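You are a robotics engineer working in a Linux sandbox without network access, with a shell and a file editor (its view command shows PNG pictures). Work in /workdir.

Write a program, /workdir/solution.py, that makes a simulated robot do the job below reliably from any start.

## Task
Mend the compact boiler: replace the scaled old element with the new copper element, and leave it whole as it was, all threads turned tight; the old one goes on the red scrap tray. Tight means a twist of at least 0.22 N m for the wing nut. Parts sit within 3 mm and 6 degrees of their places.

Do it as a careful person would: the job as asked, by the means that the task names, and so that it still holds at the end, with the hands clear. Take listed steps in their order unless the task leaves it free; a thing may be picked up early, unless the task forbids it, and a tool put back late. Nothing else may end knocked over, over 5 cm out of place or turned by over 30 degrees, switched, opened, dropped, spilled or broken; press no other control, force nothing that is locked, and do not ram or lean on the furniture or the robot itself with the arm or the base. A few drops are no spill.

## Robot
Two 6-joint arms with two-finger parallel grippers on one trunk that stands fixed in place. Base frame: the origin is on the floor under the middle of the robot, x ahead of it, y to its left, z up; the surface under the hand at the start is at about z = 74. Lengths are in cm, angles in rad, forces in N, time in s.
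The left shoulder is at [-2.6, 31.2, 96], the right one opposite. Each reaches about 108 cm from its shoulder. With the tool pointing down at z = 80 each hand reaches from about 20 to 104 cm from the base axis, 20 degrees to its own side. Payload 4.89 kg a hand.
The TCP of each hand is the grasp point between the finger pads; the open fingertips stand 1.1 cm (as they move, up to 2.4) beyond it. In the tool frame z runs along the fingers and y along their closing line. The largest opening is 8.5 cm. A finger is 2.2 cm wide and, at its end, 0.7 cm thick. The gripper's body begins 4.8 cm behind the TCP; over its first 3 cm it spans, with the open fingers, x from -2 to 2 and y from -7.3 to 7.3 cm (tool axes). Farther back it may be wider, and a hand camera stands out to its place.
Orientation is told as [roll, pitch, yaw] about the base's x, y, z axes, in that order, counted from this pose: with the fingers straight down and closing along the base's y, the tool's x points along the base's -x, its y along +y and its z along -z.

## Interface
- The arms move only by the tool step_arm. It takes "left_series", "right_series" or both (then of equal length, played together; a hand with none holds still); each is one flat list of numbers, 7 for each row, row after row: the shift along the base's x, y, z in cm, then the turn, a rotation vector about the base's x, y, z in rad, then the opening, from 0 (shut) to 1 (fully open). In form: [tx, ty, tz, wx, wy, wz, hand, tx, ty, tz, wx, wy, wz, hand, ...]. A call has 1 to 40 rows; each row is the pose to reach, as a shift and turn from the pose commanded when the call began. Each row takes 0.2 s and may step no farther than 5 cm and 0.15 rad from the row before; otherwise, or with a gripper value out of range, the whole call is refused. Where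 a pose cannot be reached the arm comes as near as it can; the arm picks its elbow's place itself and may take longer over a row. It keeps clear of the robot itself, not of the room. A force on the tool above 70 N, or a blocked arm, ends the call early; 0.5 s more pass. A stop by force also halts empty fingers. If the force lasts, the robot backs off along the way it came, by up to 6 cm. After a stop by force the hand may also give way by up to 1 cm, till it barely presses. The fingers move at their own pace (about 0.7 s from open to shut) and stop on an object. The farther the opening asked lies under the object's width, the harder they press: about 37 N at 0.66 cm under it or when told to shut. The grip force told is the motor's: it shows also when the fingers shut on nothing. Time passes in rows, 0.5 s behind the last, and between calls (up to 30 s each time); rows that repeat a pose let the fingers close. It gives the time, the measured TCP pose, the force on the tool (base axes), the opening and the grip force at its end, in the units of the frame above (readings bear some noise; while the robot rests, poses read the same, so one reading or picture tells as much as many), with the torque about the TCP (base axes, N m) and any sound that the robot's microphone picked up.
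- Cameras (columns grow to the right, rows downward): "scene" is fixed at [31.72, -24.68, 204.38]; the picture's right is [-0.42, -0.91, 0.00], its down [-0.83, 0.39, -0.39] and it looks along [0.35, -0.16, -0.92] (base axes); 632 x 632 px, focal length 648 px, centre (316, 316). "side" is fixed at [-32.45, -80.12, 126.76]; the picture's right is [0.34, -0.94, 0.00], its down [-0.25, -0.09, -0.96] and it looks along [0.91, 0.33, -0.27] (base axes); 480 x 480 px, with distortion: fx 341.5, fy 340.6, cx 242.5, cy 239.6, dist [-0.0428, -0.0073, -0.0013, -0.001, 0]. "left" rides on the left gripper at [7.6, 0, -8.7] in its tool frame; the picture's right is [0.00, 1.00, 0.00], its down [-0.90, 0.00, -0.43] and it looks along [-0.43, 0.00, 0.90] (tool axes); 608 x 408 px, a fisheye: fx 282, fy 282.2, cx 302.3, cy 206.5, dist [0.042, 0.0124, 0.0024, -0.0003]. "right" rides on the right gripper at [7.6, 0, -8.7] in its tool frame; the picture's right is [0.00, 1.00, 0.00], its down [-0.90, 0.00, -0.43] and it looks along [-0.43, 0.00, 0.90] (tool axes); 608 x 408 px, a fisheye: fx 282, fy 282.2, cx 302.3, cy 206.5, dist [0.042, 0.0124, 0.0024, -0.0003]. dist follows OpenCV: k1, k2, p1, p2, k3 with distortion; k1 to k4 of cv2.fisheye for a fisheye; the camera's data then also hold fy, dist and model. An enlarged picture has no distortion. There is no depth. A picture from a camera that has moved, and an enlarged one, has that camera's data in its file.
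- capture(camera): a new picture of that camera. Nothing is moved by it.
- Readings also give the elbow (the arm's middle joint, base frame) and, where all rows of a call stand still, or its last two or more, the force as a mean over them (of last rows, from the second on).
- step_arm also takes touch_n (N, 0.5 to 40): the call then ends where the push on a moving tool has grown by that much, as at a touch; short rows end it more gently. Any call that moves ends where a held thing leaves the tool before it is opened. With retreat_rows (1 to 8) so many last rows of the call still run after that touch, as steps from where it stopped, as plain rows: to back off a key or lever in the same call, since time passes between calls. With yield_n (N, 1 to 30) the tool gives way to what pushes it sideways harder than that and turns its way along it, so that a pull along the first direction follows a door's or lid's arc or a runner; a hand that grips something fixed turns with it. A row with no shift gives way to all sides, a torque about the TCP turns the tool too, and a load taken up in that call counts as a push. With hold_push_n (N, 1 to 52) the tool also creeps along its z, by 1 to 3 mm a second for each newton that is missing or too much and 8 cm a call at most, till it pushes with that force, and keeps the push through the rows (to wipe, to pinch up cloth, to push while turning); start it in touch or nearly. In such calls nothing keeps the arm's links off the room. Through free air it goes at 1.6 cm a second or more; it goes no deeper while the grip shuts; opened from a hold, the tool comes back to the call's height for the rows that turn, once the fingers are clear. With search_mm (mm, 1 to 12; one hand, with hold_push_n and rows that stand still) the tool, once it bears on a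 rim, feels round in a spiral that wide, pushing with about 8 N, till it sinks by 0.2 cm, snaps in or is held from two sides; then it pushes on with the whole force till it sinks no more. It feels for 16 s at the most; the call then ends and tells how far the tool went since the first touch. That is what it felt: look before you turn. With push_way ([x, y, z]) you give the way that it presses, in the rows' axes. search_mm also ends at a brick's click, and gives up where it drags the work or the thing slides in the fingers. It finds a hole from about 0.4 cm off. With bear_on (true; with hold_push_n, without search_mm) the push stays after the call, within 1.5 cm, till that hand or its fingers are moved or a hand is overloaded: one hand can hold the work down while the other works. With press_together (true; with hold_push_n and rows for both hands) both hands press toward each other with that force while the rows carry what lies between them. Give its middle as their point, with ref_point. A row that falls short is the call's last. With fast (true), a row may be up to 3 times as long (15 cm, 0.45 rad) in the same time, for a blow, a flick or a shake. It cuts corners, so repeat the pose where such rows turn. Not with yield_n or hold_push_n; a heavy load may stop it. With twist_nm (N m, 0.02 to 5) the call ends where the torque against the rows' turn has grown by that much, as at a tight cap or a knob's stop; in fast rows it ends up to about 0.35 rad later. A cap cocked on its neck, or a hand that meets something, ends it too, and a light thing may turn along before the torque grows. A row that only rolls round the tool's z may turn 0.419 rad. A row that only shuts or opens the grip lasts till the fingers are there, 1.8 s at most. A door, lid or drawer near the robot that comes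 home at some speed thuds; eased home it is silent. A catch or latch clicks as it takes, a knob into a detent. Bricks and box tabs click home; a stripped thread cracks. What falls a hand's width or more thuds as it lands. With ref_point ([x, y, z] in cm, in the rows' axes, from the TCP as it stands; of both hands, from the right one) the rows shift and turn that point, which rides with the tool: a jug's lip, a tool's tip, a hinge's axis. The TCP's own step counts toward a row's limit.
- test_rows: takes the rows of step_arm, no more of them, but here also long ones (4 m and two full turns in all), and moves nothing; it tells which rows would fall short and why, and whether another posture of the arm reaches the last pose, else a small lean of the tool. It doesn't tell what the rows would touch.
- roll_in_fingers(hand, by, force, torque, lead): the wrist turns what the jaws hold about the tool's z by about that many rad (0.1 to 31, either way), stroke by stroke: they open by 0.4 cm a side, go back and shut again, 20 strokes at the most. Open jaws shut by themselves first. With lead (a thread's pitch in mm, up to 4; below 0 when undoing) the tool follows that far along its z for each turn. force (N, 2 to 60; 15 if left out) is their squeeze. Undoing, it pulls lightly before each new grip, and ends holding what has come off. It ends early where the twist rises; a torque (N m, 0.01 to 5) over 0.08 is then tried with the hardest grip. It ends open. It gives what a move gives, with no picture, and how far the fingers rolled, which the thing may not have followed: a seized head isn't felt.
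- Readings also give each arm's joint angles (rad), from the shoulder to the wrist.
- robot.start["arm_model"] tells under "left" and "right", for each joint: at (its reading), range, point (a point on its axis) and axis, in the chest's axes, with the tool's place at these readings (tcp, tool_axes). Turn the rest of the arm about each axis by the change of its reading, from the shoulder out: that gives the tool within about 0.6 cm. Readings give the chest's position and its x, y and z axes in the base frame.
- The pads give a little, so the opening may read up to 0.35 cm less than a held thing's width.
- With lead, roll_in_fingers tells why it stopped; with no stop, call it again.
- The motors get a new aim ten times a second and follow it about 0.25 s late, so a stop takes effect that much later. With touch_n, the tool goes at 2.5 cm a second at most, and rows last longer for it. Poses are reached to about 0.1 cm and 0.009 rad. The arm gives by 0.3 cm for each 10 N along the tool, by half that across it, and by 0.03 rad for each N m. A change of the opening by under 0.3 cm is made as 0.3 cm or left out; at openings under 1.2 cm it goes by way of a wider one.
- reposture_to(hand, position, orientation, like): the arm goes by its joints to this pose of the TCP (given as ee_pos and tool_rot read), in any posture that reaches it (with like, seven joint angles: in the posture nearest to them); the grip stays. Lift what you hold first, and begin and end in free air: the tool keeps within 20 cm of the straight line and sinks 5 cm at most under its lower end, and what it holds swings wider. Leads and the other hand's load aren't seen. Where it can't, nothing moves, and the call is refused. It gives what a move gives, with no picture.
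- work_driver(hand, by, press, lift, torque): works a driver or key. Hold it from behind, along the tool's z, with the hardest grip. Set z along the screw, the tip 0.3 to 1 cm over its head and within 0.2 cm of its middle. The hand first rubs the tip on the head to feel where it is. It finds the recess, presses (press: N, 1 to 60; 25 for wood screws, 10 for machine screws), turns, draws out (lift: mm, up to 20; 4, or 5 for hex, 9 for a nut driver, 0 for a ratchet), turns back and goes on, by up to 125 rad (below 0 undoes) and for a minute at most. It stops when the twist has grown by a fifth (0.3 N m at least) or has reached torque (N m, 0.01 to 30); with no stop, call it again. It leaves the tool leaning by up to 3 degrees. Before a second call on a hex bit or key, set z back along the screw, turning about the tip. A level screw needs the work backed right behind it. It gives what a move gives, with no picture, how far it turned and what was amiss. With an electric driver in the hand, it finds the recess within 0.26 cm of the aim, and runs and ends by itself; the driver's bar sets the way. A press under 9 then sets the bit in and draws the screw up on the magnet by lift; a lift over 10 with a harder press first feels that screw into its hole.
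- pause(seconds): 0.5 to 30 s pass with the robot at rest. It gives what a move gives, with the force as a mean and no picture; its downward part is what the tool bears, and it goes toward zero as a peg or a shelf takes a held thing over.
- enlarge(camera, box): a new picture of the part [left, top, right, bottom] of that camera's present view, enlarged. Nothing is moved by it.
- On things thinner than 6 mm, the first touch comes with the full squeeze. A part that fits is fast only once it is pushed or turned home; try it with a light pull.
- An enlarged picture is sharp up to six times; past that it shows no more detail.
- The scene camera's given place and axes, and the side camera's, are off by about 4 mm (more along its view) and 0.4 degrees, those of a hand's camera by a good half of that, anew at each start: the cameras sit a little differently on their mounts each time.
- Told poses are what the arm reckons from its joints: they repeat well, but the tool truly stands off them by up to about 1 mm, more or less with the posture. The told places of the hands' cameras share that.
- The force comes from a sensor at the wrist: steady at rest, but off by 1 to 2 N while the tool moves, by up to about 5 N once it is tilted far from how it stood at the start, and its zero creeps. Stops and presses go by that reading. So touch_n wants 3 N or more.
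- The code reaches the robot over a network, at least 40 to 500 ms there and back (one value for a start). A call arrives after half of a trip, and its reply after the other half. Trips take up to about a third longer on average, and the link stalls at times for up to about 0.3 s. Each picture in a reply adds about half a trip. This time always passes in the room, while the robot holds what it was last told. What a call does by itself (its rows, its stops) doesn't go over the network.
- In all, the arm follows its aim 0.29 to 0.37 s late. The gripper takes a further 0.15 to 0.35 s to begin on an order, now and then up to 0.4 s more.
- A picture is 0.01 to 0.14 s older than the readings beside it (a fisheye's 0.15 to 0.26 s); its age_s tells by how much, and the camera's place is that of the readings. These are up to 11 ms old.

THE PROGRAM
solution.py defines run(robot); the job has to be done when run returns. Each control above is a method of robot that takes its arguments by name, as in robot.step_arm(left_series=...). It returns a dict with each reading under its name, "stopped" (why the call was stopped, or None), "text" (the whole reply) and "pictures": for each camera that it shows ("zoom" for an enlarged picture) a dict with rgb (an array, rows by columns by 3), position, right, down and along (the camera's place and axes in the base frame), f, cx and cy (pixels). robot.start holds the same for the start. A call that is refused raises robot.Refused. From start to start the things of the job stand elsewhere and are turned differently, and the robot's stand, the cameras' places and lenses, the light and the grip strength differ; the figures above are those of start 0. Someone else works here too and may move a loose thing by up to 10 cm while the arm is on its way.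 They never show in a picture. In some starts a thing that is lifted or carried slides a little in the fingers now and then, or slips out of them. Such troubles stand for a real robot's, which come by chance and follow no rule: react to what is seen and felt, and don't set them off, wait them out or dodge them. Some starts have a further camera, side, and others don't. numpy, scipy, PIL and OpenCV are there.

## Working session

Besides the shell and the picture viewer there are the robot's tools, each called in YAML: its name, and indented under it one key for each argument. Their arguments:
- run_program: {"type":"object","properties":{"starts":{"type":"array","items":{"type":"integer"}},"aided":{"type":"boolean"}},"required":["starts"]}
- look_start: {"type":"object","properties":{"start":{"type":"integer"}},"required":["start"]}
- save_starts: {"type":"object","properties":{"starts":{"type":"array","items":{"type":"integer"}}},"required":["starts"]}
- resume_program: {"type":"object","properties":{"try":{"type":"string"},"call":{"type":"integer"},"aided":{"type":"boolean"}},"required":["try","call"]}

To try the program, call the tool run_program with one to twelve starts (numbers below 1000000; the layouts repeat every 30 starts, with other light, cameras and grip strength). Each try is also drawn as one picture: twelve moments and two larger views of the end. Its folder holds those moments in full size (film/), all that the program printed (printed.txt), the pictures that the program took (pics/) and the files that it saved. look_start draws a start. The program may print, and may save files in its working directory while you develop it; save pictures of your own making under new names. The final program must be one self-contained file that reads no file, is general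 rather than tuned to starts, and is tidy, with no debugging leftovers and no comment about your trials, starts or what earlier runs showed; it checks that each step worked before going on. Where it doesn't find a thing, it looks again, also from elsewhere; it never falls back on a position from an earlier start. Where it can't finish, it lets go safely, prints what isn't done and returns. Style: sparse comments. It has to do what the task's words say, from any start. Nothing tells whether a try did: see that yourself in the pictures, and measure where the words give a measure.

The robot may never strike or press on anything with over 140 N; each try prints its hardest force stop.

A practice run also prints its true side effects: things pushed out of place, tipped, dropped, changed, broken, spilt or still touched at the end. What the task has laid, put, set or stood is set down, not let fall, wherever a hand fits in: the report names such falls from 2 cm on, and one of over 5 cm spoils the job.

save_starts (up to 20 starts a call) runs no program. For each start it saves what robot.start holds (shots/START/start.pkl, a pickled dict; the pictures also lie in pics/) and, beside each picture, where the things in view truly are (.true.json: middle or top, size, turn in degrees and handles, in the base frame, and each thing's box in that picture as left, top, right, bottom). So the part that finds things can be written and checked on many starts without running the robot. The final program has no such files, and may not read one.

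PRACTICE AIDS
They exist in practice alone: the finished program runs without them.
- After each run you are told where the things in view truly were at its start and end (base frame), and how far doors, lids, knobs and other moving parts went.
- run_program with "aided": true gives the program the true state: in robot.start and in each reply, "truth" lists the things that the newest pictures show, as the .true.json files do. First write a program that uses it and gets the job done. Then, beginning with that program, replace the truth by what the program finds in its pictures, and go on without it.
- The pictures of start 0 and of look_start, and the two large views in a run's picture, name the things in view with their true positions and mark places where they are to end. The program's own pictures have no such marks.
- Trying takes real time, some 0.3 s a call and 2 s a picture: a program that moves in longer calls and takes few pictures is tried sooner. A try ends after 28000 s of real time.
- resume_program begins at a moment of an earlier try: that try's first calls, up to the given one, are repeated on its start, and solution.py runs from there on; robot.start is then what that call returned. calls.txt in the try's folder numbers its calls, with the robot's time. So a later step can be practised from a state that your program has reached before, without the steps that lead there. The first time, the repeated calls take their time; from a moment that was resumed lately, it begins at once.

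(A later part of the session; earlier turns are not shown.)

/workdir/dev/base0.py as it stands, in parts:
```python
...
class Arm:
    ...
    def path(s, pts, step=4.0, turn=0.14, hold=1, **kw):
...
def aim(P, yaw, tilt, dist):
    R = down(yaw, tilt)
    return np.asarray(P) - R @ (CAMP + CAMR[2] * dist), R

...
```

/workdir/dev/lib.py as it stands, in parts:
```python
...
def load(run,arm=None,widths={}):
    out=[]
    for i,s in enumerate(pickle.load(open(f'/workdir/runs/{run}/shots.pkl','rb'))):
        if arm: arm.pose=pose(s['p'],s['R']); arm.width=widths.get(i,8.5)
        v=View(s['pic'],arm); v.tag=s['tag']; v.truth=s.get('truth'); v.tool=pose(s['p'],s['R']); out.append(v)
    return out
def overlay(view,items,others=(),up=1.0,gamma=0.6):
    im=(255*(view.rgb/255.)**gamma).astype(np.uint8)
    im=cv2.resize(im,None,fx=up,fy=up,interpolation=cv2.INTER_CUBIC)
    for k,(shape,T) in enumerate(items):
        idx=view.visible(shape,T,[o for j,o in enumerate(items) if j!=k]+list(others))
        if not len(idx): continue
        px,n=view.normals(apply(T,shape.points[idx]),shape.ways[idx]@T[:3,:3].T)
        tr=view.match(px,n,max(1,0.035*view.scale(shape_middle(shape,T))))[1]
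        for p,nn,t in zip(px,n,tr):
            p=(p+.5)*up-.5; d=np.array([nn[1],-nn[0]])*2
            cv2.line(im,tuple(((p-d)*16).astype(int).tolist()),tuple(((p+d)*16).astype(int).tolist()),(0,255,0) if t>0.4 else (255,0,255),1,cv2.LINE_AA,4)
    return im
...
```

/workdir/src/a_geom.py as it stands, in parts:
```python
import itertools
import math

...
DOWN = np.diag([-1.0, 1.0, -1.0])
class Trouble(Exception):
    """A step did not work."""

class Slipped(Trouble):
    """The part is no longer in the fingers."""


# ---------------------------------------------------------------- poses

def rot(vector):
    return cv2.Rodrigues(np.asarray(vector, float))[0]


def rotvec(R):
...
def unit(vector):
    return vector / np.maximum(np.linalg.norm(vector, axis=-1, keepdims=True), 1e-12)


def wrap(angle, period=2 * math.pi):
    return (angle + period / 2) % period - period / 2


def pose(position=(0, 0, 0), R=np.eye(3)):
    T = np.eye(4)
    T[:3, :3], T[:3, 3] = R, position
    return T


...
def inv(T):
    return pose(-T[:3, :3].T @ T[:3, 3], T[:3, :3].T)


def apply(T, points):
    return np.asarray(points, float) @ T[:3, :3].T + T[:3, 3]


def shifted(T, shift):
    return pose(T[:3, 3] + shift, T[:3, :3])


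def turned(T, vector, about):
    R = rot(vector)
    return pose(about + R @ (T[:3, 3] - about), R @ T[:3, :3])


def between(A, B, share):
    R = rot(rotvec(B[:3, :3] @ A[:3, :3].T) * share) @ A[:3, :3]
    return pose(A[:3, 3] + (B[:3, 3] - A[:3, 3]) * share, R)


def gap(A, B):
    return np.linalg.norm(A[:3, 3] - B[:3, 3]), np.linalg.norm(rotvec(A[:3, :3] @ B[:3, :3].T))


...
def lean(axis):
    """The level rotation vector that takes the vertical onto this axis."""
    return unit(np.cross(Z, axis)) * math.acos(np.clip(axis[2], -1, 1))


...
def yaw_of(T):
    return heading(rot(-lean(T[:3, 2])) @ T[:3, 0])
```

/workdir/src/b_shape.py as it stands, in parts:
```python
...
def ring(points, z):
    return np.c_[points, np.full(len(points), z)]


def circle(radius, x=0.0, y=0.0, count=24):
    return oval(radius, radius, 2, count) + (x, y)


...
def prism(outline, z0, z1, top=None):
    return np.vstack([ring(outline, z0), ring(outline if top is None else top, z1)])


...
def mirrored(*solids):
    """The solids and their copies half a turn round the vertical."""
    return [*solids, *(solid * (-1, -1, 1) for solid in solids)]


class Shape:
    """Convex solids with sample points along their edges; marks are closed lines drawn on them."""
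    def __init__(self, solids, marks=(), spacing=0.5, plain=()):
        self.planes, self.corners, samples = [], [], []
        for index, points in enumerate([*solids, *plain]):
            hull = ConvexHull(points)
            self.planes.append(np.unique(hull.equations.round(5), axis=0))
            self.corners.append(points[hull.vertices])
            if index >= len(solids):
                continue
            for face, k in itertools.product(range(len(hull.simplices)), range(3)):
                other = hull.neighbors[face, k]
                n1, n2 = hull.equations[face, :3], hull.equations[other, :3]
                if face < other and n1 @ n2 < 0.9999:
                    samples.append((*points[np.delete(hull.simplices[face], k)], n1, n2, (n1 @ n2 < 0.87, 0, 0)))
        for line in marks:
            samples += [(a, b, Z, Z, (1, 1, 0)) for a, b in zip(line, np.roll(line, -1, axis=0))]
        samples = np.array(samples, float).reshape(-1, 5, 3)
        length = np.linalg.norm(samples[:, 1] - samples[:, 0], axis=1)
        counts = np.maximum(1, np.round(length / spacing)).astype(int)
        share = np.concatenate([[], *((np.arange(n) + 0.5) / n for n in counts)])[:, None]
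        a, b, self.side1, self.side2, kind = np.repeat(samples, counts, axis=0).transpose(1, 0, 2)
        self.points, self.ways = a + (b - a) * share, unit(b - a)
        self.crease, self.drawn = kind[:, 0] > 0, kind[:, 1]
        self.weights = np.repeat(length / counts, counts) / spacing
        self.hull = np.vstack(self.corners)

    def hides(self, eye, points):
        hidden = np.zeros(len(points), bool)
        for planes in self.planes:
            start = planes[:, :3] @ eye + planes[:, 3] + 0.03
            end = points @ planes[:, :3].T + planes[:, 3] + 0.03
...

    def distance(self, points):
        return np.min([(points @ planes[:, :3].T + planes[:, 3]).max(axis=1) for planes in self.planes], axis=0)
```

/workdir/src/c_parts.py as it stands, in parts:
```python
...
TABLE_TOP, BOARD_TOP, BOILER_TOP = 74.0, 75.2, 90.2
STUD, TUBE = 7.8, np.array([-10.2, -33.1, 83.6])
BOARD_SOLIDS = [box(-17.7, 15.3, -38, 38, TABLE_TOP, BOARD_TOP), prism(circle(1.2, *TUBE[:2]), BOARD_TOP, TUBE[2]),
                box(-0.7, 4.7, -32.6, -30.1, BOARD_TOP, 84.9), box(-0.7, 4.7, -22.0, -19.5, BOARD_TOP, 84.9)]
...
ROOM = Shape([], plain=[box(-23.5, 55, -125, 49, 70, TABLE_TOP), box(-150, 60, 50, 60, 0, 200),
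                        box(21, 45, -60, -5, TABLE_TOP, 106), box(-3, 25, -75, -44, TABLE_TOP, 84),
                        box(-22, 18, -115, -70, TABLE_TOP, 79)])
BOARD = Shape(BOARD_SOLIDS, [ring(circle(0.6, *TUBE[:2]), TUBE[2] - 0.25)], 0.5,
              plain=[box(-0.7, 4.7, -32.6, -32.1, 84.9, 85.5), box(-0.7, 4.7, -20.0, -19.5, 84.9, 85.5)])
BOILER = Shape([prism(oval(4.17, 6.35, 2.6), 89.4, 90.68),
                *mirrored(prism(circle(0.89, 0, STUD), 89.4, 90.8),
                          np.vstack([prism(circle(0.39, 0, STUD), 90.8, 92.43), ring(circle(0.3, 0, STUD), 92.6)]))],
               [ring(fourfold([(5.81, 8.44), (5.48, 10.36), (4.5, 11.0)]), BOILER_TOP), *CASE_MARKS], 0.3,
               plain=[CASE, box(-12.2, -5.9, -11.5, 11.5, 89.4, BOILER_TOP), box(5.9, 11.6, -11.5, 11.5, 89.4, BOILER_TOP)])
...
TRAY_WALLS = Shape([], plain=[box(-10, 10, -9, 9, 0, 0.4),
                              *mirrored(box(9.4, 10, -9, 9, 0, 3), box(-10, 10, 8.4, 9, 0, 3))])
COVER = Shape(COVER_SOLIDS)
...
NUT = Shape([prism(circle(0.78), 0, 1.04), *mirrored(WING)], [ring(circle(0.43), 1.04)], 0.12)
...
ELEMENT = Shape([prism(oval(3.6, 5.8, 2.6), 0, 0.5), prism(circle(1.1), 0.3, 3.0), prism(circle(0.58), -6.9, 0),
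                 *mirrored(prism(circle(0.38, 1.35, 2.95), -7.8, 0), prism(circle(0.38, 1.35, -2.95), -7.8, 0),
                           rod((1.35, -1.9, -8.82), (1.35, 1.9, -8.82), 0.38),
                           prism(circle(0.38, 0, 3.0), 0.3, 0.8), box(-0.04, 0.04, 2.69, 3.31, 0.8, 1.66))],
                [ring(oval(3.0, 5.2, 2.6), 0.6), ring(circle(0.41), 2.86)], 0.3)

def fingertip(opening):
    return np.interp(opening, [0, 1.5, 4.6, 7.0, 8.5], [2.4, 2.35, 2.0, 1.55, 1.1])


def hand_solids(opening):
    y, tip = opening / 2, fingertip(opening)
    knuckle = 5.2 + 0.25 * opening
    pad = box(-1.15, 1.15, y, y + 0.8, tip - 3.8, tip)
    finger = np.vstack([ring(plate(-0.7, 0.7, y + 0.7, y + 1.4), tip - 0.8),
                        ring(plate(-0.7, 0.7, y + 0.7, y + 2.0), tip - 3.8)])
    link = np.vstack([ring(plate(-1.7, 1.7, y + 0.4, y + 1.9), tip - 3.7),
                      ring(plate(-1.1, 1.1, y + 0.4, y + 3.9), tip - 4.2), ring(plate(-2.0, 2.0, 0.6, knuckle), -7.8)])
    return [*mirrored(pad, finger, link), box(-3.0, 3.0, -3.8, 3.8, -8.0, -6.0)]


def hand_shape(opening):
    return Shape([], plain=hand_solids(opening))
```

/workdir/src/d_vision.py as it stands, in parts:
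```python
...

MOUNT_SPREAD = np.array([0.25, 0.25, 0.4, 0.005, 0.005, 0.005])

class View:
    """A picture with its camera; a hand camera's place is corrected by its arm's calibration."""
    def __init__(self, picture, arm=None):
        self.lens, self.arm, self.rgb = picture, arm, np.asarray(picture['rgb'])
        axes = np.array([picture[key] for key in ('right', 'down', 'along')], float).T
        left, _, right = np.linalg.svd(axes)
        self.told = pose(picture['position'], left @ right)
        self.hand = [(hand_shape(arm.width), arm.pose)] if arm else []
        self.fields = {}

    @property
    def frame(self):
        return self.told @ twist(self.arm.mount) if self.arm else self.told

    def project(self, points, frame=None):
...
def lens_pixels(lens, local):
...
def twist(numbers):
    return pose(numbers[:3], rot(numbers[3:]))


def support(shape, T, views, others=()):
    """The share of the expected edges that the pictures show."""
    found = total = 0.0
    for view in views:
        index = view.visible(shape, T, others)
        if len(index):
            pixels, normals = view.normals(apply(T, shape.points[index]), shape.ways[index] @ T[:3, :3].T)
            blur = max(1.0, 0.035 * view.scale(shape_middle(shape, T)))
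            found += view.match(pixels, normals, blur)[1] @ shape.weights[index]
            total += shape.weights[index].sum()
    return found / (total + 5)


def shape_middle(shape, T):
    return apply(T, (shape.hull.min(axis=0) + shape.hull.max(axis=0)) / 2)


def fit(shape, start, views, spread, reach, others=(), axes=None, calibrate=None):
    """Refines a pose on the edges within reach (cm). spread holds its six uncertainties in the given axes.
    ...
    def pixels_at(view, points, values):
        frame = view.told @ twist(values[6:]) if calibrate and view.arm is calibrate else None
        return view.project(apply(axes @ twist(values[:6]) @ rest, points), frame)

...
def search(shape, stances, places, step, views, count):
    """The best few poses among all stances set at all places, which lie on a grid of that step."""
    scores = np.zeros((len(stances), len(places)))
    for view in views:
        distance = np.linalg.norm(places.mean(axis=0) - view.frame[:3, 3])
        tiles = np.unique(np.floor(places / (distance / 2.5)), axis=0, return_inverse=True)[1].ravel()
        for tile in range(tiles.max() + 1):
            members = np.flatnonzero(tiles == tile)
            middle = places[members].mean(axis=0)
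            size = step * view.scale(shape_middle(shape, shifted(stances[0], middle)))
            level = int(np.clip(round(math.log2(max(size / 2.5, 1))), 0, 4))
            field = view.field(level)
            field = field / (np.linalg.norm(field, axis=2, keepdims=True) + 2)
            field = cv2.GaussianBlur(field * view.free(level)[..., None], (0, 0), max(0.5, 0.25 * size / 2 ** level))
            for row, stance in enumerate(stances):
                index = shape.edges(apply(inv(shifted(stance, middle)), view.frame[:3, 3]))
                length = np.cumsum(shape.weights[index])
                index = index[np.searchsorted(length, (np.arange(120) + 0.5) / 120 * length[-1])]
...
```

```bash
cd /workdir && cut -c1-200 runs/008_start8/printed.txt | head -90; python - <<'E'
import pickle
s=pickle.load(open('/workdir/shots/2/start.pkl','rb'))
for k,p in s['pictures'].items(): print(k,{a:b for a,b in p.items() if a!='rgb'})
E
```

```text
above t=173.9 p=[79.71 32.97 96.01] rot=[-0.003, -0.002, 1.609] f=[-0.7  0.  -0.6] tq=[ 0.01 -0.09  0.01] w=1.47 g=46.5
[([79.7, 33.1, 94.2], -87.0, 1), ([80.4, 17.4, 92.2], -88.0, 0)]
touch t=177.7 p=[79.67 32.87 94.71] rot=[-0.002, -0.002, 1.609] f=[-0.6 -0.5  0. ] tq=[ 0.05 -0.08  0.01] w=1.47 g=46.8
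     ["stopped in row 15 (left hand): the force on the tool changed by as much as was asked; the commanded pose now lies on the row's line, as far along as the tool got"]
[([79.7, 33.0, 92.9], -87.0, 0), ([80.4, 17.4, 92.2], -88.0, 0)]
press t=179.2 p=[79.68 32.87 94.71] rot=[-0.002, -0.002, 1.609] f=[-4.  -0.4  4. ] tq=[0.06 0.02 0.01] w=1.47 g=46.6
[([79.7, 33.0, 92.9], -87.0, 0), ([80.4, 17.4, 92.2], -88.0, 0)]
q t=180.9 p=[79.64 32.89 94.69] rot=[0.0, 0.0, 0.834] f=[-5.3 -0.4  4.3] tq=[ 0.08 -0.1   0.03] w=1.47 g=46.5
[([79.7, 33.0, 92.9], -131.0, 0), ([80.4, 17.4, 92.2], -88.0, 0)]
q t=182.7 p=[79.63 32.93 94.67] rot=[0.002, 0.0, 0.045] f=[-4.7  0.   3.9] tq=[ 0.   -0.09  0.06] w=1.47 g=46.4
[([79.7, 33.0, 92.9], -177.0, 0), ([80.4, 17.4, 92.2], -88.0, 0)]
q t=184.4 p=[79.64 32.96 94.65] rot=[0.002, 0.0, -0.736] f=[-4.7 -0.5  4. ] tq=[ 0.08 -0.11  0.05] w=1.47 g=46.1
[([79.7, 33.0, 92.9], 139.0, 0), ([80.4, 17.4, 92.2], -88.0, 0)]
q t=186.2 p=[79.68 32.98 94.63] rot=[0.003, 0.0, -1.525] f=[-2.   2.1  4.1] tq=[ 0.03 -0.06  0.03] w=1.47 g=46.8
[([79.7, 33.0, 92.8], 93.0, 0), ([80.4, 17.4, 92.2], -88.0, 0)]
pulltest t=187.7 p=[79.68 32.98 94.64] rot=[0.001, 0.002, -1.527] f=[-0.3  2.3 -5.3] tq=[ 0.05 -0.16  0.03] w=1.47 g=47.1
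[([79.7, 33.0, 92.8], 93.0, 0), ([80.4, 17.4, 92.2], -88.0, 0)]
0 z=94.58 t=194.6 p=[79.68 32.88 94.51] rot=[0.005, 0.0, -1.531] f=[-5.3 -0.5  0.3] tq=[ 0.02 -0.16  0.05] w=1.47 g=47.0
     [([79.7, 33.0, 92.8], -87.0, 0), ([80.4, 17.4, 92.2], -88.0, 0)]
1 z=94.52 t=201.6 p=[79.69 32.88 94.47] rot=[0.005, -0.002, -1.524] f=[-1.5 -3.8 -0.7] tq=[ 0.11 -0.11  0.04] w=1.47 g=46.8
     [([79.7, 33.0, 92.7], 93.0, 0), ([80.4, 17.4, 92.2], -88.0, 0)]
2 z=94.45 t=208.4 p=[79.67 32.9  94.46] rot=[0.005, 0.0, -1.527] f=[-4.8 -0.3 -0.2] tq=[ 0.01 -0.07  0.04] w=1.47 g=46.9
     [([79.7, 33.0, 92.7], -87.0, 0), ([80.4, 17.4, 92.2], -88.0, 0)]
3 z=94.39 t=215.1 p=[79.7  32.93 94.39] rot=[0.0, 0.0, -1.525] f=[-4.4 -0.4 -0.4] tq=[ 0.08 -0.06  0.03] w=1.47 g=46.5
     [([79.7, 33.0, 92.6], 93.0, 0), ([80.4, 17.4, 92.2], -88.0, 0)]
4 z=94.33 t=222.1 p=[79.71 32.93 94.31] rot=[0.004, -0.002, -1.524] f=[-3.5 -0.1 -0.1] tq=[ 0.   -0.07  0.04] w=1.47 g=47.1
     [([79.7, 33.0, 92.5], -88.0, 0), ([80.4, 17.4, 92.2], -88.0, 0)]
5 z=94.27 t=228.9 p=[79.71 32.94 94.26] rot=[0.004, -0.002, -1.524] f=[-1.7 -0.1 -0.4] tq=[ 0.02 -0.12  0.05] w=1.47 g=46.4
     [([79.7, 33.0, 92.5], 93.0, 0), ([80.4, 17.4, 92.2], -88.0, 0)]
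6 z=94.20 t=235.8 p=[79.7  32.92 94.22] rot=[0.006, -0.002, -1.524] f=[-0.9 -0.2 -0.3] tq=[ 0.03 -0.07  0.04] w=1.47 g=47.0
     [([79.7, 33.0, 92.4], -87.0, 0), ([80.4, 17.4, 92.2], -88.0, 0)]
7 z=94.14 t=242.7 p=[79.72 32.93 94.14] rot=[0.004, 0.0, -1.524] f=[-0.6 -0.3 -0.1] tq=[ 0.07 -0.04  0.04] w=1.47 g=47.0
     [([79.7, 33.0, 92.3], 93.0, 0), ([80.4, 17.4, 92.2], -88.0, 0)]
8 z=94.08 t=249.6 p=[79.7  32.95 94.08] rot=[0.004, 0.0, -1.524] f=[-1.  -0.5 -0.4] tq=[ 0.07 -0.12  0.03] w=1.47 g=46.6
     [([79.7, 33.0, 92.3], -87.0, 0), ([80.4, 17.4, 92.2], -88.0, 0)]
9 z=94.02 t=256.5 p=[79.72 32.93 93.99] rot=[0.004, -0.002, -1.524] f=[-0.7 -0.5 -0.4] tq=[ 0.09 -0.07  0.05] w=1.47 g=47.1
     [([79.7, 33.0, 92.2], 93.0, 0), ([80.4, 17.4, 92.2], -88.0, 0)]
1.51 t=264.0 p=[79.73 32.92 94.03] rot=[0.002, -0.002, 1.517] f=[-1.1  0.3 -0.3] tq=[-0.03 -0.05  0.03] w=1.47 g=46.7
     ([79.7, 33.0, 92.2], 87.0, 0)
1.41 t=265.1 p=[79.73 32.91 94.02] rot=[0.001, -0.002, 1.417] f=[-0.7 -0.6  0.5] tq=[ 0.08 -0.06  0.04] w=1.47 g=46.8
     ([79.7, 33.0, 92.2], 82.0, 0)
1.31 t=266.3 p=[79.73 32.91 94.02] rot=[0.002, -0.002, 1.317] f=[-0.9 -0.4  0. ] tq=[ 0.07 -0.1   0.04] w=1.47 g=46.6
     ([79.7, 33.0, 92.2], 76.0, 0)
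1.21 t=267.4 p=[79.73 32.91 94.02] rot=[0.002, -0.002, 1.217] f=[-0.8 -0.4 -0.2] tq=[ 0.07 -0.08  0.03] w=1.47 g=47.3
     ([79.7, 33.0, 92.2], 70.0, 0)
1.11 t=268.6 p=[79.72 32.91 94.02] rot=[0.002, -0.002, 1.115] f=[-1.   0.1 -0.6] tq=[ 0.   -0.12  0.03] w=1.47 g=47.4
     ([79.7, 33.0, 92.2], 64.0, 0)
1.01 t=269.7 p=[79.72 32.92 94.02] rot=[0.002, -0.002, 1.019] f=[-0.7  0.1 -0.1] tq=[ 0.01 -0.07  0.05] w=1.47 g=46.7
     ([79.7, 33.0, 92.2], 59.0, 0)
0.91 t=270.8 p=[79.72 32.92 94.01] rot=[0.002, -0.002, 0.916] f=[-1.   0.1 -0.6] tq=[-0.01 -0.12  0.04] w=1.47 g=46.3
     ([79.7, 33.0, 92.2], 53.0, 0)
0.81 t=272.0 p=[79.72 32.92 94.01] rot=[0.002, -0.002, 0.819] f=[-0.8 -0.2 -0.3] tq=[ 0.04 -0.09  0.05] w=1.47 g=46.9
     ([79.7, 33.0, 92.2], 47.0, 0)
0.71 t=273.1 p=[79.72 32.92 94.01] rot=[0.001, -0.002, 0.719] f=[-0.7 -0.3 -0.4] tq=[ 0.06 -0.09  0.04] w=1.47 g=46.4
     ([79.7, 33.0, 92.2], 42.0, 0)
0.61 t=274.2 p=[79.72 32.92 94.01] rot=[0.002, -0.002, 0.62] f=[-1.1 -0.1  0. ] tq=[ 0.01 -0.12  0.04] w=1.47 g=46.3
     ([79.7, 33.0, 92.2], 36.0, 0)
0.51 t=275.4 p=[79.72 32.92 94.01] rot=[0.002, -0.002, 0.518] f=[-1.1 -0.7 -0.3] tq=[ 0.12 -0.13  0.03] w=1.47 g=47.2
     ([79.7, 33.0, 92.2], 30.0, 0)
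0.41 t=276.5 p=[79.72 32.92 94.  ] rot=[0.002, -0.001, 0.419] f=[-0.9 -0.6  0.3] tq=[ 0.1  -0.1   0.03] w=1.47 g=47.0
     ([79.7, 33.0, 92.2], 24.0, 0)
0.31 t=277.6 p=[79.71 32.92 94.  ] rot=[0.002, -0.002, 0.319] f=[-1.  -0.7 -0.2] tq=[ 0.15 -0.11  0.02] w=1.47 g=46.5
     ([79.7, 33.0, 92.2], 19.0, 0)
0.21 t=278.8 p=[79.71 32.92 94.  ] rot=[0.002, -0.002, 0.22] f=[-0.4 -0.4 -0.1] tq=[ 0.07 -0.01  0.04] w=1.47 g=46.9
     ([79.7, 33.0, 92.2], 13.0, 0)
0.11 t=279.9 p=[79.71 32.92 94.  ] rot=[0.002, -0.002, 0.12] f=[-0.7 -0.8  0. ] tq=[ 0.13 -0.07  0.03] w=1.47 g=46.6
     ([79.7, 33.0, 92.2], 7.0, 0)
0.01 t=281.0 p=[79.71 32.93 94.  ] rot=[0.002, -0.002, 0.019] f=[-0.6 -0.5  0.1] tq=[ 0.08 -0.07  0.02] w=1.47 g=46.7
     ([79.7, 33.0, 92.2], 1.0, 0)
-0.09 t=282.1 p=[79.71 32.93 93.99] rot=[0.001, -0.002, -0.08] f=[-1.  -0.4 -0.2] tq=[ 0.09 -0.12  0.04] w=1.47 g=46.7
     ([79.7, 33.0, 92.2], -4.0, 0)
-0.19 t=284.2 p=[79.71 32.93 93.99] rot=[0.002, -0.001, -0.183] f=[-0.6 -0.4  0. ] tq=[ 0.07 -0.02  0.03] w=1.47 g=46.7
     ([79.7, 33.0, 92.2], -10.0, 0)
-0.29 t=285.3 p=[79.71 32.93 93.99] rot=[0.002, -0.002, -0.283] f=[-1.1 -0.7 -3.2] tq=[ 0.1  -0.1   0.04] w=1.47 g=46.9
     ([79.7, 33.0, 92.2], -16.0, 0)
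-0.39 t=286.5 p=[79.71 32.93 93.99] rot=[0.001, -0.002, -0.383] f=[-1.3 -0.7 -3.1] tq=[ 0.08 -0.09  0.04] w=1.47 g=47.3
     ([79.7, 33.0, 92.2], -21.0, 0)
-0.49 t=287.6 p=[79.72 32.93 93.99] rot=[0.002, -0.002, -0.485] f=[-1.2 -0.7 -3.5] tq=[ 0.09 -0.05  0.04] w=1.47 g=46.7
     ([79.7, 33.0, 92.2], -27.0, 0)
-0.59 t=288.7 p=[79.72 32.93 93.98] rot=[0.002, -0.002, -0.583] f=[-1.  -0.9 -2.8] tq=[ 0.11 -0.03  0.03] w=1.47 g=46.7
     ([79.7, 33.0, 92.2], -33.0, 0)
-0.69 t=289.8 p=[79.72 32.94 93.98] rot=[0.002, -0.002, -0.681] f=[-1.4 -0.3 -3. ] tq=[ 0.02 -0.08  0.03] w=1.47 g=46.5
     ([79.7, 33.0, 92.2], -39.0, 0)
-0.79 t=291.0 p=[79.72 32.94 93.98] rot=[0.002, -0.002, -0.778] f=[-1.6 -0.2 -3.2] tq=[ 0.01 -0.12  0.04] w=1.47 g=46.8
     ([79.7, 33.0, 92.2], -44.0, 0)
-0.89 t=292.1 p=[79.72 32.94 93.98] rot=[0.002, -0.002, -0.885] f=[-1.5 -0.2 -3.4] tq=[ 0.   -0.1   0.03] w=1.47 g=46.7
     ([79.7, 33.0, 92.2], -50.0, 0)
-0.99 t=293.2 p=[79.72 32.94 93.98] rot=[0.002, -0.002, -0.981] f=[-1.5 -0.7 -3.2] tq=[ 0.06 -0.08  0.03] w=1.47 g=46.5
     ([79.7, 33.0, 92.2], -56.0, 0)
-1.09 t=294.3 p=[79.72 32.94 93.98] rot=[0.002, -0.002, -1.082] f=[-1.7 -0.5 -2.9] tq=[ 0.04 -0.13  0.04] w=1.47 g=46.7
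scene {'position': array([ 62.18,   1.48, 192.97]), 'right': array([-0.1939, -0.981 ,  0.    ]), 'down': array([-0.9601,  0.1897, -0.2053]), 'along': array([ 0.2015, -0.0398, -0.9787]), 'f': 641.5, 'cx': 316.0, 'cy': 316.0, 'age_s': 0.031}
right {'position': array([ 46.36, -15.68, 126.6 ]), 'right': array([0.003 , 1.    , 0.0012]), 'down': array([ 0.9033, -0.0032,  0.429 ]), 'along': array([ 4.290e-01, -2.000e-04, -9.033e-01]), 'f': 282.0, 'cx': 302.3, 'cy': 206.5, 'fy': 282.2, 'dist': array([ 0.042 ,  0.0124,  0.0024, -0.0003]), 'model': 'fisheye', 'age_s': 0.242}
left {'position': array([ 44.49,  20.92, 122.5 ]), 'right': array([ 0.0026,  1.    , -0.0013]), 'down': array([ 0.9028, -0.0017,  0.4302]), 'along': array([ 0.4302, -0.0023, -0.9028]), 'f': 282.0, 'cx': 302.3, 'cy': 206.5, 'fy': 282.2, 'dist': array([ 0.042 ,  0.0124,  0.0024, -0.0003]), 'model': 'fisheye', 'age_s': 0.228}
side {'position': array([ -2.52, -48.28, 121.45]), 'right': array([ 0.4518, -0.8921,  0.    ]), 'down': array([-0.2007, -0.1017, -0.9744]), 'along': array([ 0.8692,  0.4402, -0.225 ]), 'f': 396.4, 'cx': 242.5, 'cy': 239.6, 'fy': 395.3, 'dist': array([-0.0428, -0.0073, -0.0013, -0.001 ,  0.    ]), 'model': 'radial', 'age_s': 0.032}
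```

```bash
cd /workdir && python - <<'E'
import re
def sub(path,a,b):
    s=open(path).read(); assert s.count(a)==1,(path,a,s.count(a)); open(path,'w').write(s.replace(a,b))
sub('src/a_geom.py','import itertools\n','import collections\nimport functools\nimport itertools\n')
sub('src/a_geom.py','''class Slipped(Trouble):
    """The part is no longer in the fingers."""


''','')
sub('src/b_shape.py','''        self.hull = np.vstack(self.corners)
''','''        self.hull = np.vstack(self.corners)
        self.low, self.high = self.hull.min(axis=0), self.hull.max(axis=0)
        self.middle, self.radius = (self.low + self.high) / 2, np.linalg.norm(self.high - self.low) / 2
        probes = np.vstack([self.hull, self.points])
        self.probes = probes[np.unique(np.floor(probes / (2 * spacing)), axis=0, return_index=True)[1]]
''')
sub('src/b_shape.py','''    def distance(self, points):
        return np.min([(points @ planes[:, :3].T + planes[:, 3]).max(axis=1) for planes in self.planes], axis=0)
''','''    def distance(self, points, limit):
        """How near the points come, up to that limit."""
        points = points[((points > self.low - limit) & (points < self.high + limit)).all(axis=1)]
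        if not len(points):
            return limit
        return min(limit, *((points @ planes[:, :3].T + planes[:, 3]).max(axis=1).min() for planes in self.planes))

    def top(self, points):
        """The height of the shape at these places."""
        best = np.full(len(points), -np.inf)
        for planes in self.planes:
            upper = planes[planes[:, 2] > 0.01]
            height = (-(points[:, :2] @ upper[:, :2].T + upper[:, 3]) / upper[:, 2]).min(axis=1)
            inside = (np.c_[points[:, :2], height] @ planes[:, :3].T + planes[:, 3]).max(axis=1) < 0.01
            best = np.where(inside, np.maximum(best, height), best)
        return best


def clearance(moving, fixed, limit=3.0):
    """The least distance between two lists of shapes with their poses."""
    for (a, A), (b, B) in itertools.product(moving, fixed):
        if np.linalg.norm(apply(A, a.middle) - apply(B, b.middle)) < a.radius + b.radius + limit:
            relative = inv(B) @ A
            limit = b.distance(apply(relative, a.probes), max(limit, 0.0))
            limit = min(limit, a.distance(apply(inv(relative), b.probes), max(limit, 0.0)))
            if limit < 0:
                break
    return limit
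''')
sub('src/c_parts.py','''def hand_solids(opening):
''','''@functools.lru_cache
def fingers(opening):
''')
sub('src/c_parts.py','''    return [*mirrored(pad, finger, link), box(-3.0, 3.0, -3.8, 3.8, -8.0, -6.0)]


def hand_shape(opening):
    return Shape([], plain=hand_solids(opening))
''','''    return Shape([*mirrored(pad, finger, link), box(-3.0, 3.0, -3.8, 3.8, -8.0, -6.0)], spacing=0.3)
''')
sub('src/c_parts.py','''

def fingertip(opening):''','''SOCKET = Shape([prism(circle(1.2), BOARD_TOP - TUBE[2], 0)], [ring(circle(0.6), -0.25)], 0.2)
WRIST = Shape([prism(circle(4.2, count=12), -24, -8), box(3, 10, -2.5, 2.5, -13, -7)])
JOINT = Shape([prism(circle(6, count=8), -6, 6)], spacing=1.0)


def fingertip(opening):''')
sub('src/c_parts.py','''BOARD = Shape(BOARD_SOLIDS, [ring(circle(0.6, *TUBE[:2]), TUBE[2] - 0.25)], 0.5,
              plain=[''','''BOARD = Shape(BOARD_SOLIDS, plain=[''')
sub('src/d_vision.py','''        self.hand = [(hand_shape(arm.width), arm.pose)] if arm else []
        self.fields = {}

    @property
    def frame(self):
        return self.told @ twist(self.arm.mount) if self.arm else self.told
''','''        self.tool = arm.pose if arm else np.eye(4)
        self.hand = [(fingers(round(arm.width, 1)), arm.pose)] if arm else []
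        self.fields = {}

    def mounted(self, mount):
        camera = pose(self.told[:3, 3], self.tool[:3, :3])
        return camera @ twist(mount) @ inv(camera) @ self.told

    @property
    def frame(self):
        return self.mounted(self.arm.mount) if self.arm else self.told
''')
sub('src/d_vision.py','frame = view.told @ twist(values[6:]) if','frame = view.mounted(values[6:]) if')
sub('src/d_vision.py','''def shape_middle(shape, T):
    return apply(T, (shape.hull.min(axis=0) + shape.hull.max(axis=0)) / 2)


''','')
s=open('src/d_vision.py').read()
s=s.replace('shape_middle(shape, T)','apply(T, shape.middle)').replace('shape_middle(shape, shifted(stances[0], middle))','apply(stances[0], shape.middle) + middle')
s=s.replace('MOUNT_SPREAD = np.array([0.25, 0.25, 0.4, 0.005, 0.005, 0.005])','MOUNT_SPREAD = np.array([0.3, 0.25, 0.35, 0.005, 0.005, 0.005])')
open('src/d_vision.py','w').write(s)
s=open('dev/lib.py').read().replace('shape_middle(shape,T)','apply(T,shape.middle)'); open('dev/lib.py','w').write(s)
E
cat > src/e_arm.py <<'E'
# ---------------------------------------------------------------- arms

WIDE, SPARE = 8.5, 0.4
Posture = collections.namedtuple('Posture', 'slack spin swing usable joints')


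def tool(position, yaw, leaning=np.zeros(3)):
    return pose(position, rot(leaning) @ rot(Z * yaw) @ DOWN)


def attitude(T):
    """Yaw and lean of a tool pose."""
    upright = T[:3, :3] @ DOWN
    return yaw_of(upright), lean(upright[:, 2])


def line(A, B, step, turn=0.14):
    distance, angle = gap(A, B)
    count = max(1, math.ceil(max(distance / step, angle / turn)))
    return [between(A, B, k / count) for k in range(1, count + 1)]


class Arm:
    """aim and jaw are what was last commanded; held is the pose of the gripped part in the tool frame."""

    def __init__(self, robot, side):
        start = robot.start
        self.robot, self.side, self.sign = robot, side, 1 if side == 'left' else -1
        self.base = start['chest position'] + np.array(start['arm_model'][side]['point'][0]) @ start['chest axes']
        self.home = tool((32, 28 * self.sign, 122), 0)
        self.read(start)
        self.aim, self.jaw = self.pose, WIDE
        self.lens = start['pictures'][side]
        self.camera = inv(self.pose) @ View(self.lens).told
        self.mount, self.calibrated = np.zeros(6), False
        self.part = self.grip = self.held = None

    def read(self, reply):
        roll, pitch, yaw = reply[self.side + '_tool_rot']
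        self.pose = pose(reply[self.side + '_ee_pos'], rot(Z * yaw) @ rot(Y * pitch) @ rot(X * roll) @ DOWN)
        self.force, self.torque = (np.array(reply[self.side + key]) for key in ('_ft_force', '_ft_torque'))
        self.width, self.text = reply[self.side + '_opening'], reply['text']

    def posture(self, T):
        """For one tool pose or many: the reach to spare, the last and the first joint's angle, the wrist's joints."""
        ahead = T[..., :3, 2]
        wrist = T[..., :3, 3] - 24.2 * ahead
        x, y, _ = np.moveaxis(wrist - self.base, -1, 0)
        swing = np.arctan2(y, x) + self.sign * np.arcsin(13.4 / np.maximum(np.hypot(x, y), 13.4))
        across = np.stack([-np.sin(swing), np.cos(swing), 0 * swing], axis=-1)
        link = np.cross(ahead, across)
        knuckle = wrist - 10 * unit(link)
        forearm = knuckle + self.sign * 13.4 * across
        slack = 81.69 - np.linalg.norm(forearm - self.base, axis=-1)
        spin = np.arctan2(-(link * T[..., :3, 1]).sum(-1), -(link * T[..., :3, 0]).sum(-1))
        usable = (slack > SPARE) & (np.abs(spin) < 2.9) & (np.linalg.norm(link, axis=-1) > 0.4)
        return Posture(slack, spin, swing, usable, (wrist, knuckle, forearm))

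    def eased(self, T):
        """The pose, leant towards the robot as far as is needed to reach it."""
        axis = unit(np.cross(T[:3, 3] - self.base, Z))
        for _ in range(12):
            lack = SPARE - self.posture(T).slack
            if lack <= 0:
                break
            T = turned(T, axis * (min(lack, 3) / 30 + 0.002), T[:3, 3])
        return T

    def sweep(self, A, B):
        """Poses from A to B, turning the way round that the last joint can follow."""
        (yaw, leaning), (last_yaw, last_leaning) = attitude(A), attitude(B)
        first, last = self.posture(A), self.posture(B)
        turn = last.spin + last.swing - first.spin - first.swing
        turn += wrap(last_yaw - yaw - turn)
        count = 1 + int(max(gap(A, B)[0] / 3, (abs(turn) + np.linalg.norm(last_leaning - leaning)) / 0.13))
        return [tool(A[:3, 3] + (B - A)[:3, 3] * share, yaw + turn * share, leaning + (last_leaning - leaning) * share)
                for share in np.linspace(0, 1, count + 1)]

    def body(self, T, opening):
        joints = [(JOINT, pose(place)) for place in self.posture(T).joints]
        load = [(self.part.shape, T @ self.held)] if self.part else []
        return [*load, (fingers(round(opening, 1)), T), (WRIST, T), *joints]

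    def play(self, rows, **options):
        """Runs rows of pose and opening, and tells whether they were cut short."""
        for first in range(0, len(rows), 40):
            series, last = [], np.zeros(3)
            for T, jaw in rows[first:first + 40]:
                turn = rotvec(T[:3, :3] @ self.aim[:3, :3].T)
                last = min(turn, turn - 2 * math.pi * unit(turn), key=lambda way: np.linalg.norm(way - last))
                series += [*(T - self.aim)[:3, 3], *last, jaw / WIDE]
            reply = self.robot.step_arm(**{self.side + '_series': [float(number) for number in series]}, **options)
            self.read(reply)
            short = bool(reply['stopped']) or 'out of reach' in self.text or 'would meet' in self.text
            self.aim, self.jaw = self.pose if short or 'hold_push_n' in options else T, jaw
            if self.part and jaw == 0 and (self.width < 0.6 * self.grip.width or 'left the' in self.text):
                self.drop()
            if short:
                return True
        return False

    def drop(self):
        part, self.part = self.part, None
        part.T, part.seen = self.pose @ self.held, False
        raise Trouble(f'the {part.name} slipped out of the fingers')

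    def follow(self, poses, step=3.0, jaw=None, hold=1, **options):
        rows = []
        for A, B in zip([self.aim, *poses], poses):
            rows += line(A, B, step)
        return self.play([(T, self.jaw if jaw is None else jaw) for T in rows + rows[-1:] * hold], **options)

    def go(self, goal, step=3.0, **options):
        return self.follow([self.eased(T) for T in line(self.aim, goal, step)], step * 1.01, **options)

    def nudge(self, shift, step=0.5, **options):
        return self.go(shifted(self.aim, shift), step, **options)

    def settle(self, goal):
        """Takes out what the arm falls short of a pose in free air."""
        goal = self.eased(goal)
        for _ in range(3):
            self.aim = self.pose
            distance, angle = gap(self.pose, goal)
            if distance < 0.035 and angle < 0.006:
                break
            self.follow([goal], hold=0)

    def set_jaw(self, opening):
        self.play([(self.aim, opening)])

    def look(self, points):
        """A picture from where the hand is, enlarged round these points."""
        pixels = lens_pixels(self.lens, apply(inv(self.pose @ self.camera), points))
        size = np.array(self.lens['rgb'].shape[1::-1])
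        low, high = np.clip(pixels.min(axis=0), 0, size), np.clip(pixels.max(axis=0), 0, size)
        side = max(100, (high - low).max() + 30)
        if side > 360:
            return View(self.robot.capture(camera=self.side)['pictures'][self.side], self)
        corner = np.clip((low + high - side) / 2, 0, size - side)
        box = [int(edge) for edge in (*corner, *(corner + side))]
        return View(self.robot.enlarge(camera=self.side, box=box)['pictures']['zoom'], self)
E
python - <<'E'
import sys; sys.path.insert(0,'/workdir/dev')
from lib import *
for n,s in dict(ROOM=ROOM,BOARD=BOARD,BOILER=BOILER,COVER=COVER,EL=ELEMENT,NUT=NUT,F=fingers(4.0),W=WRIST,J=JOINT,TW=TRAY_WALLS).items(): print(n,len(s.points),len(s.probes),sum(map(len,s.planes)))
E
```

```text
ROOM 0 40 30
BOARD 1616 641 56
BOILER 1432 470 232
COVER 550 240 28
EL 4678 540 298
NUT 530 220 40
F 1026 446 48
W 624 318 20
J 176 80 10
TW 0 16 30
```

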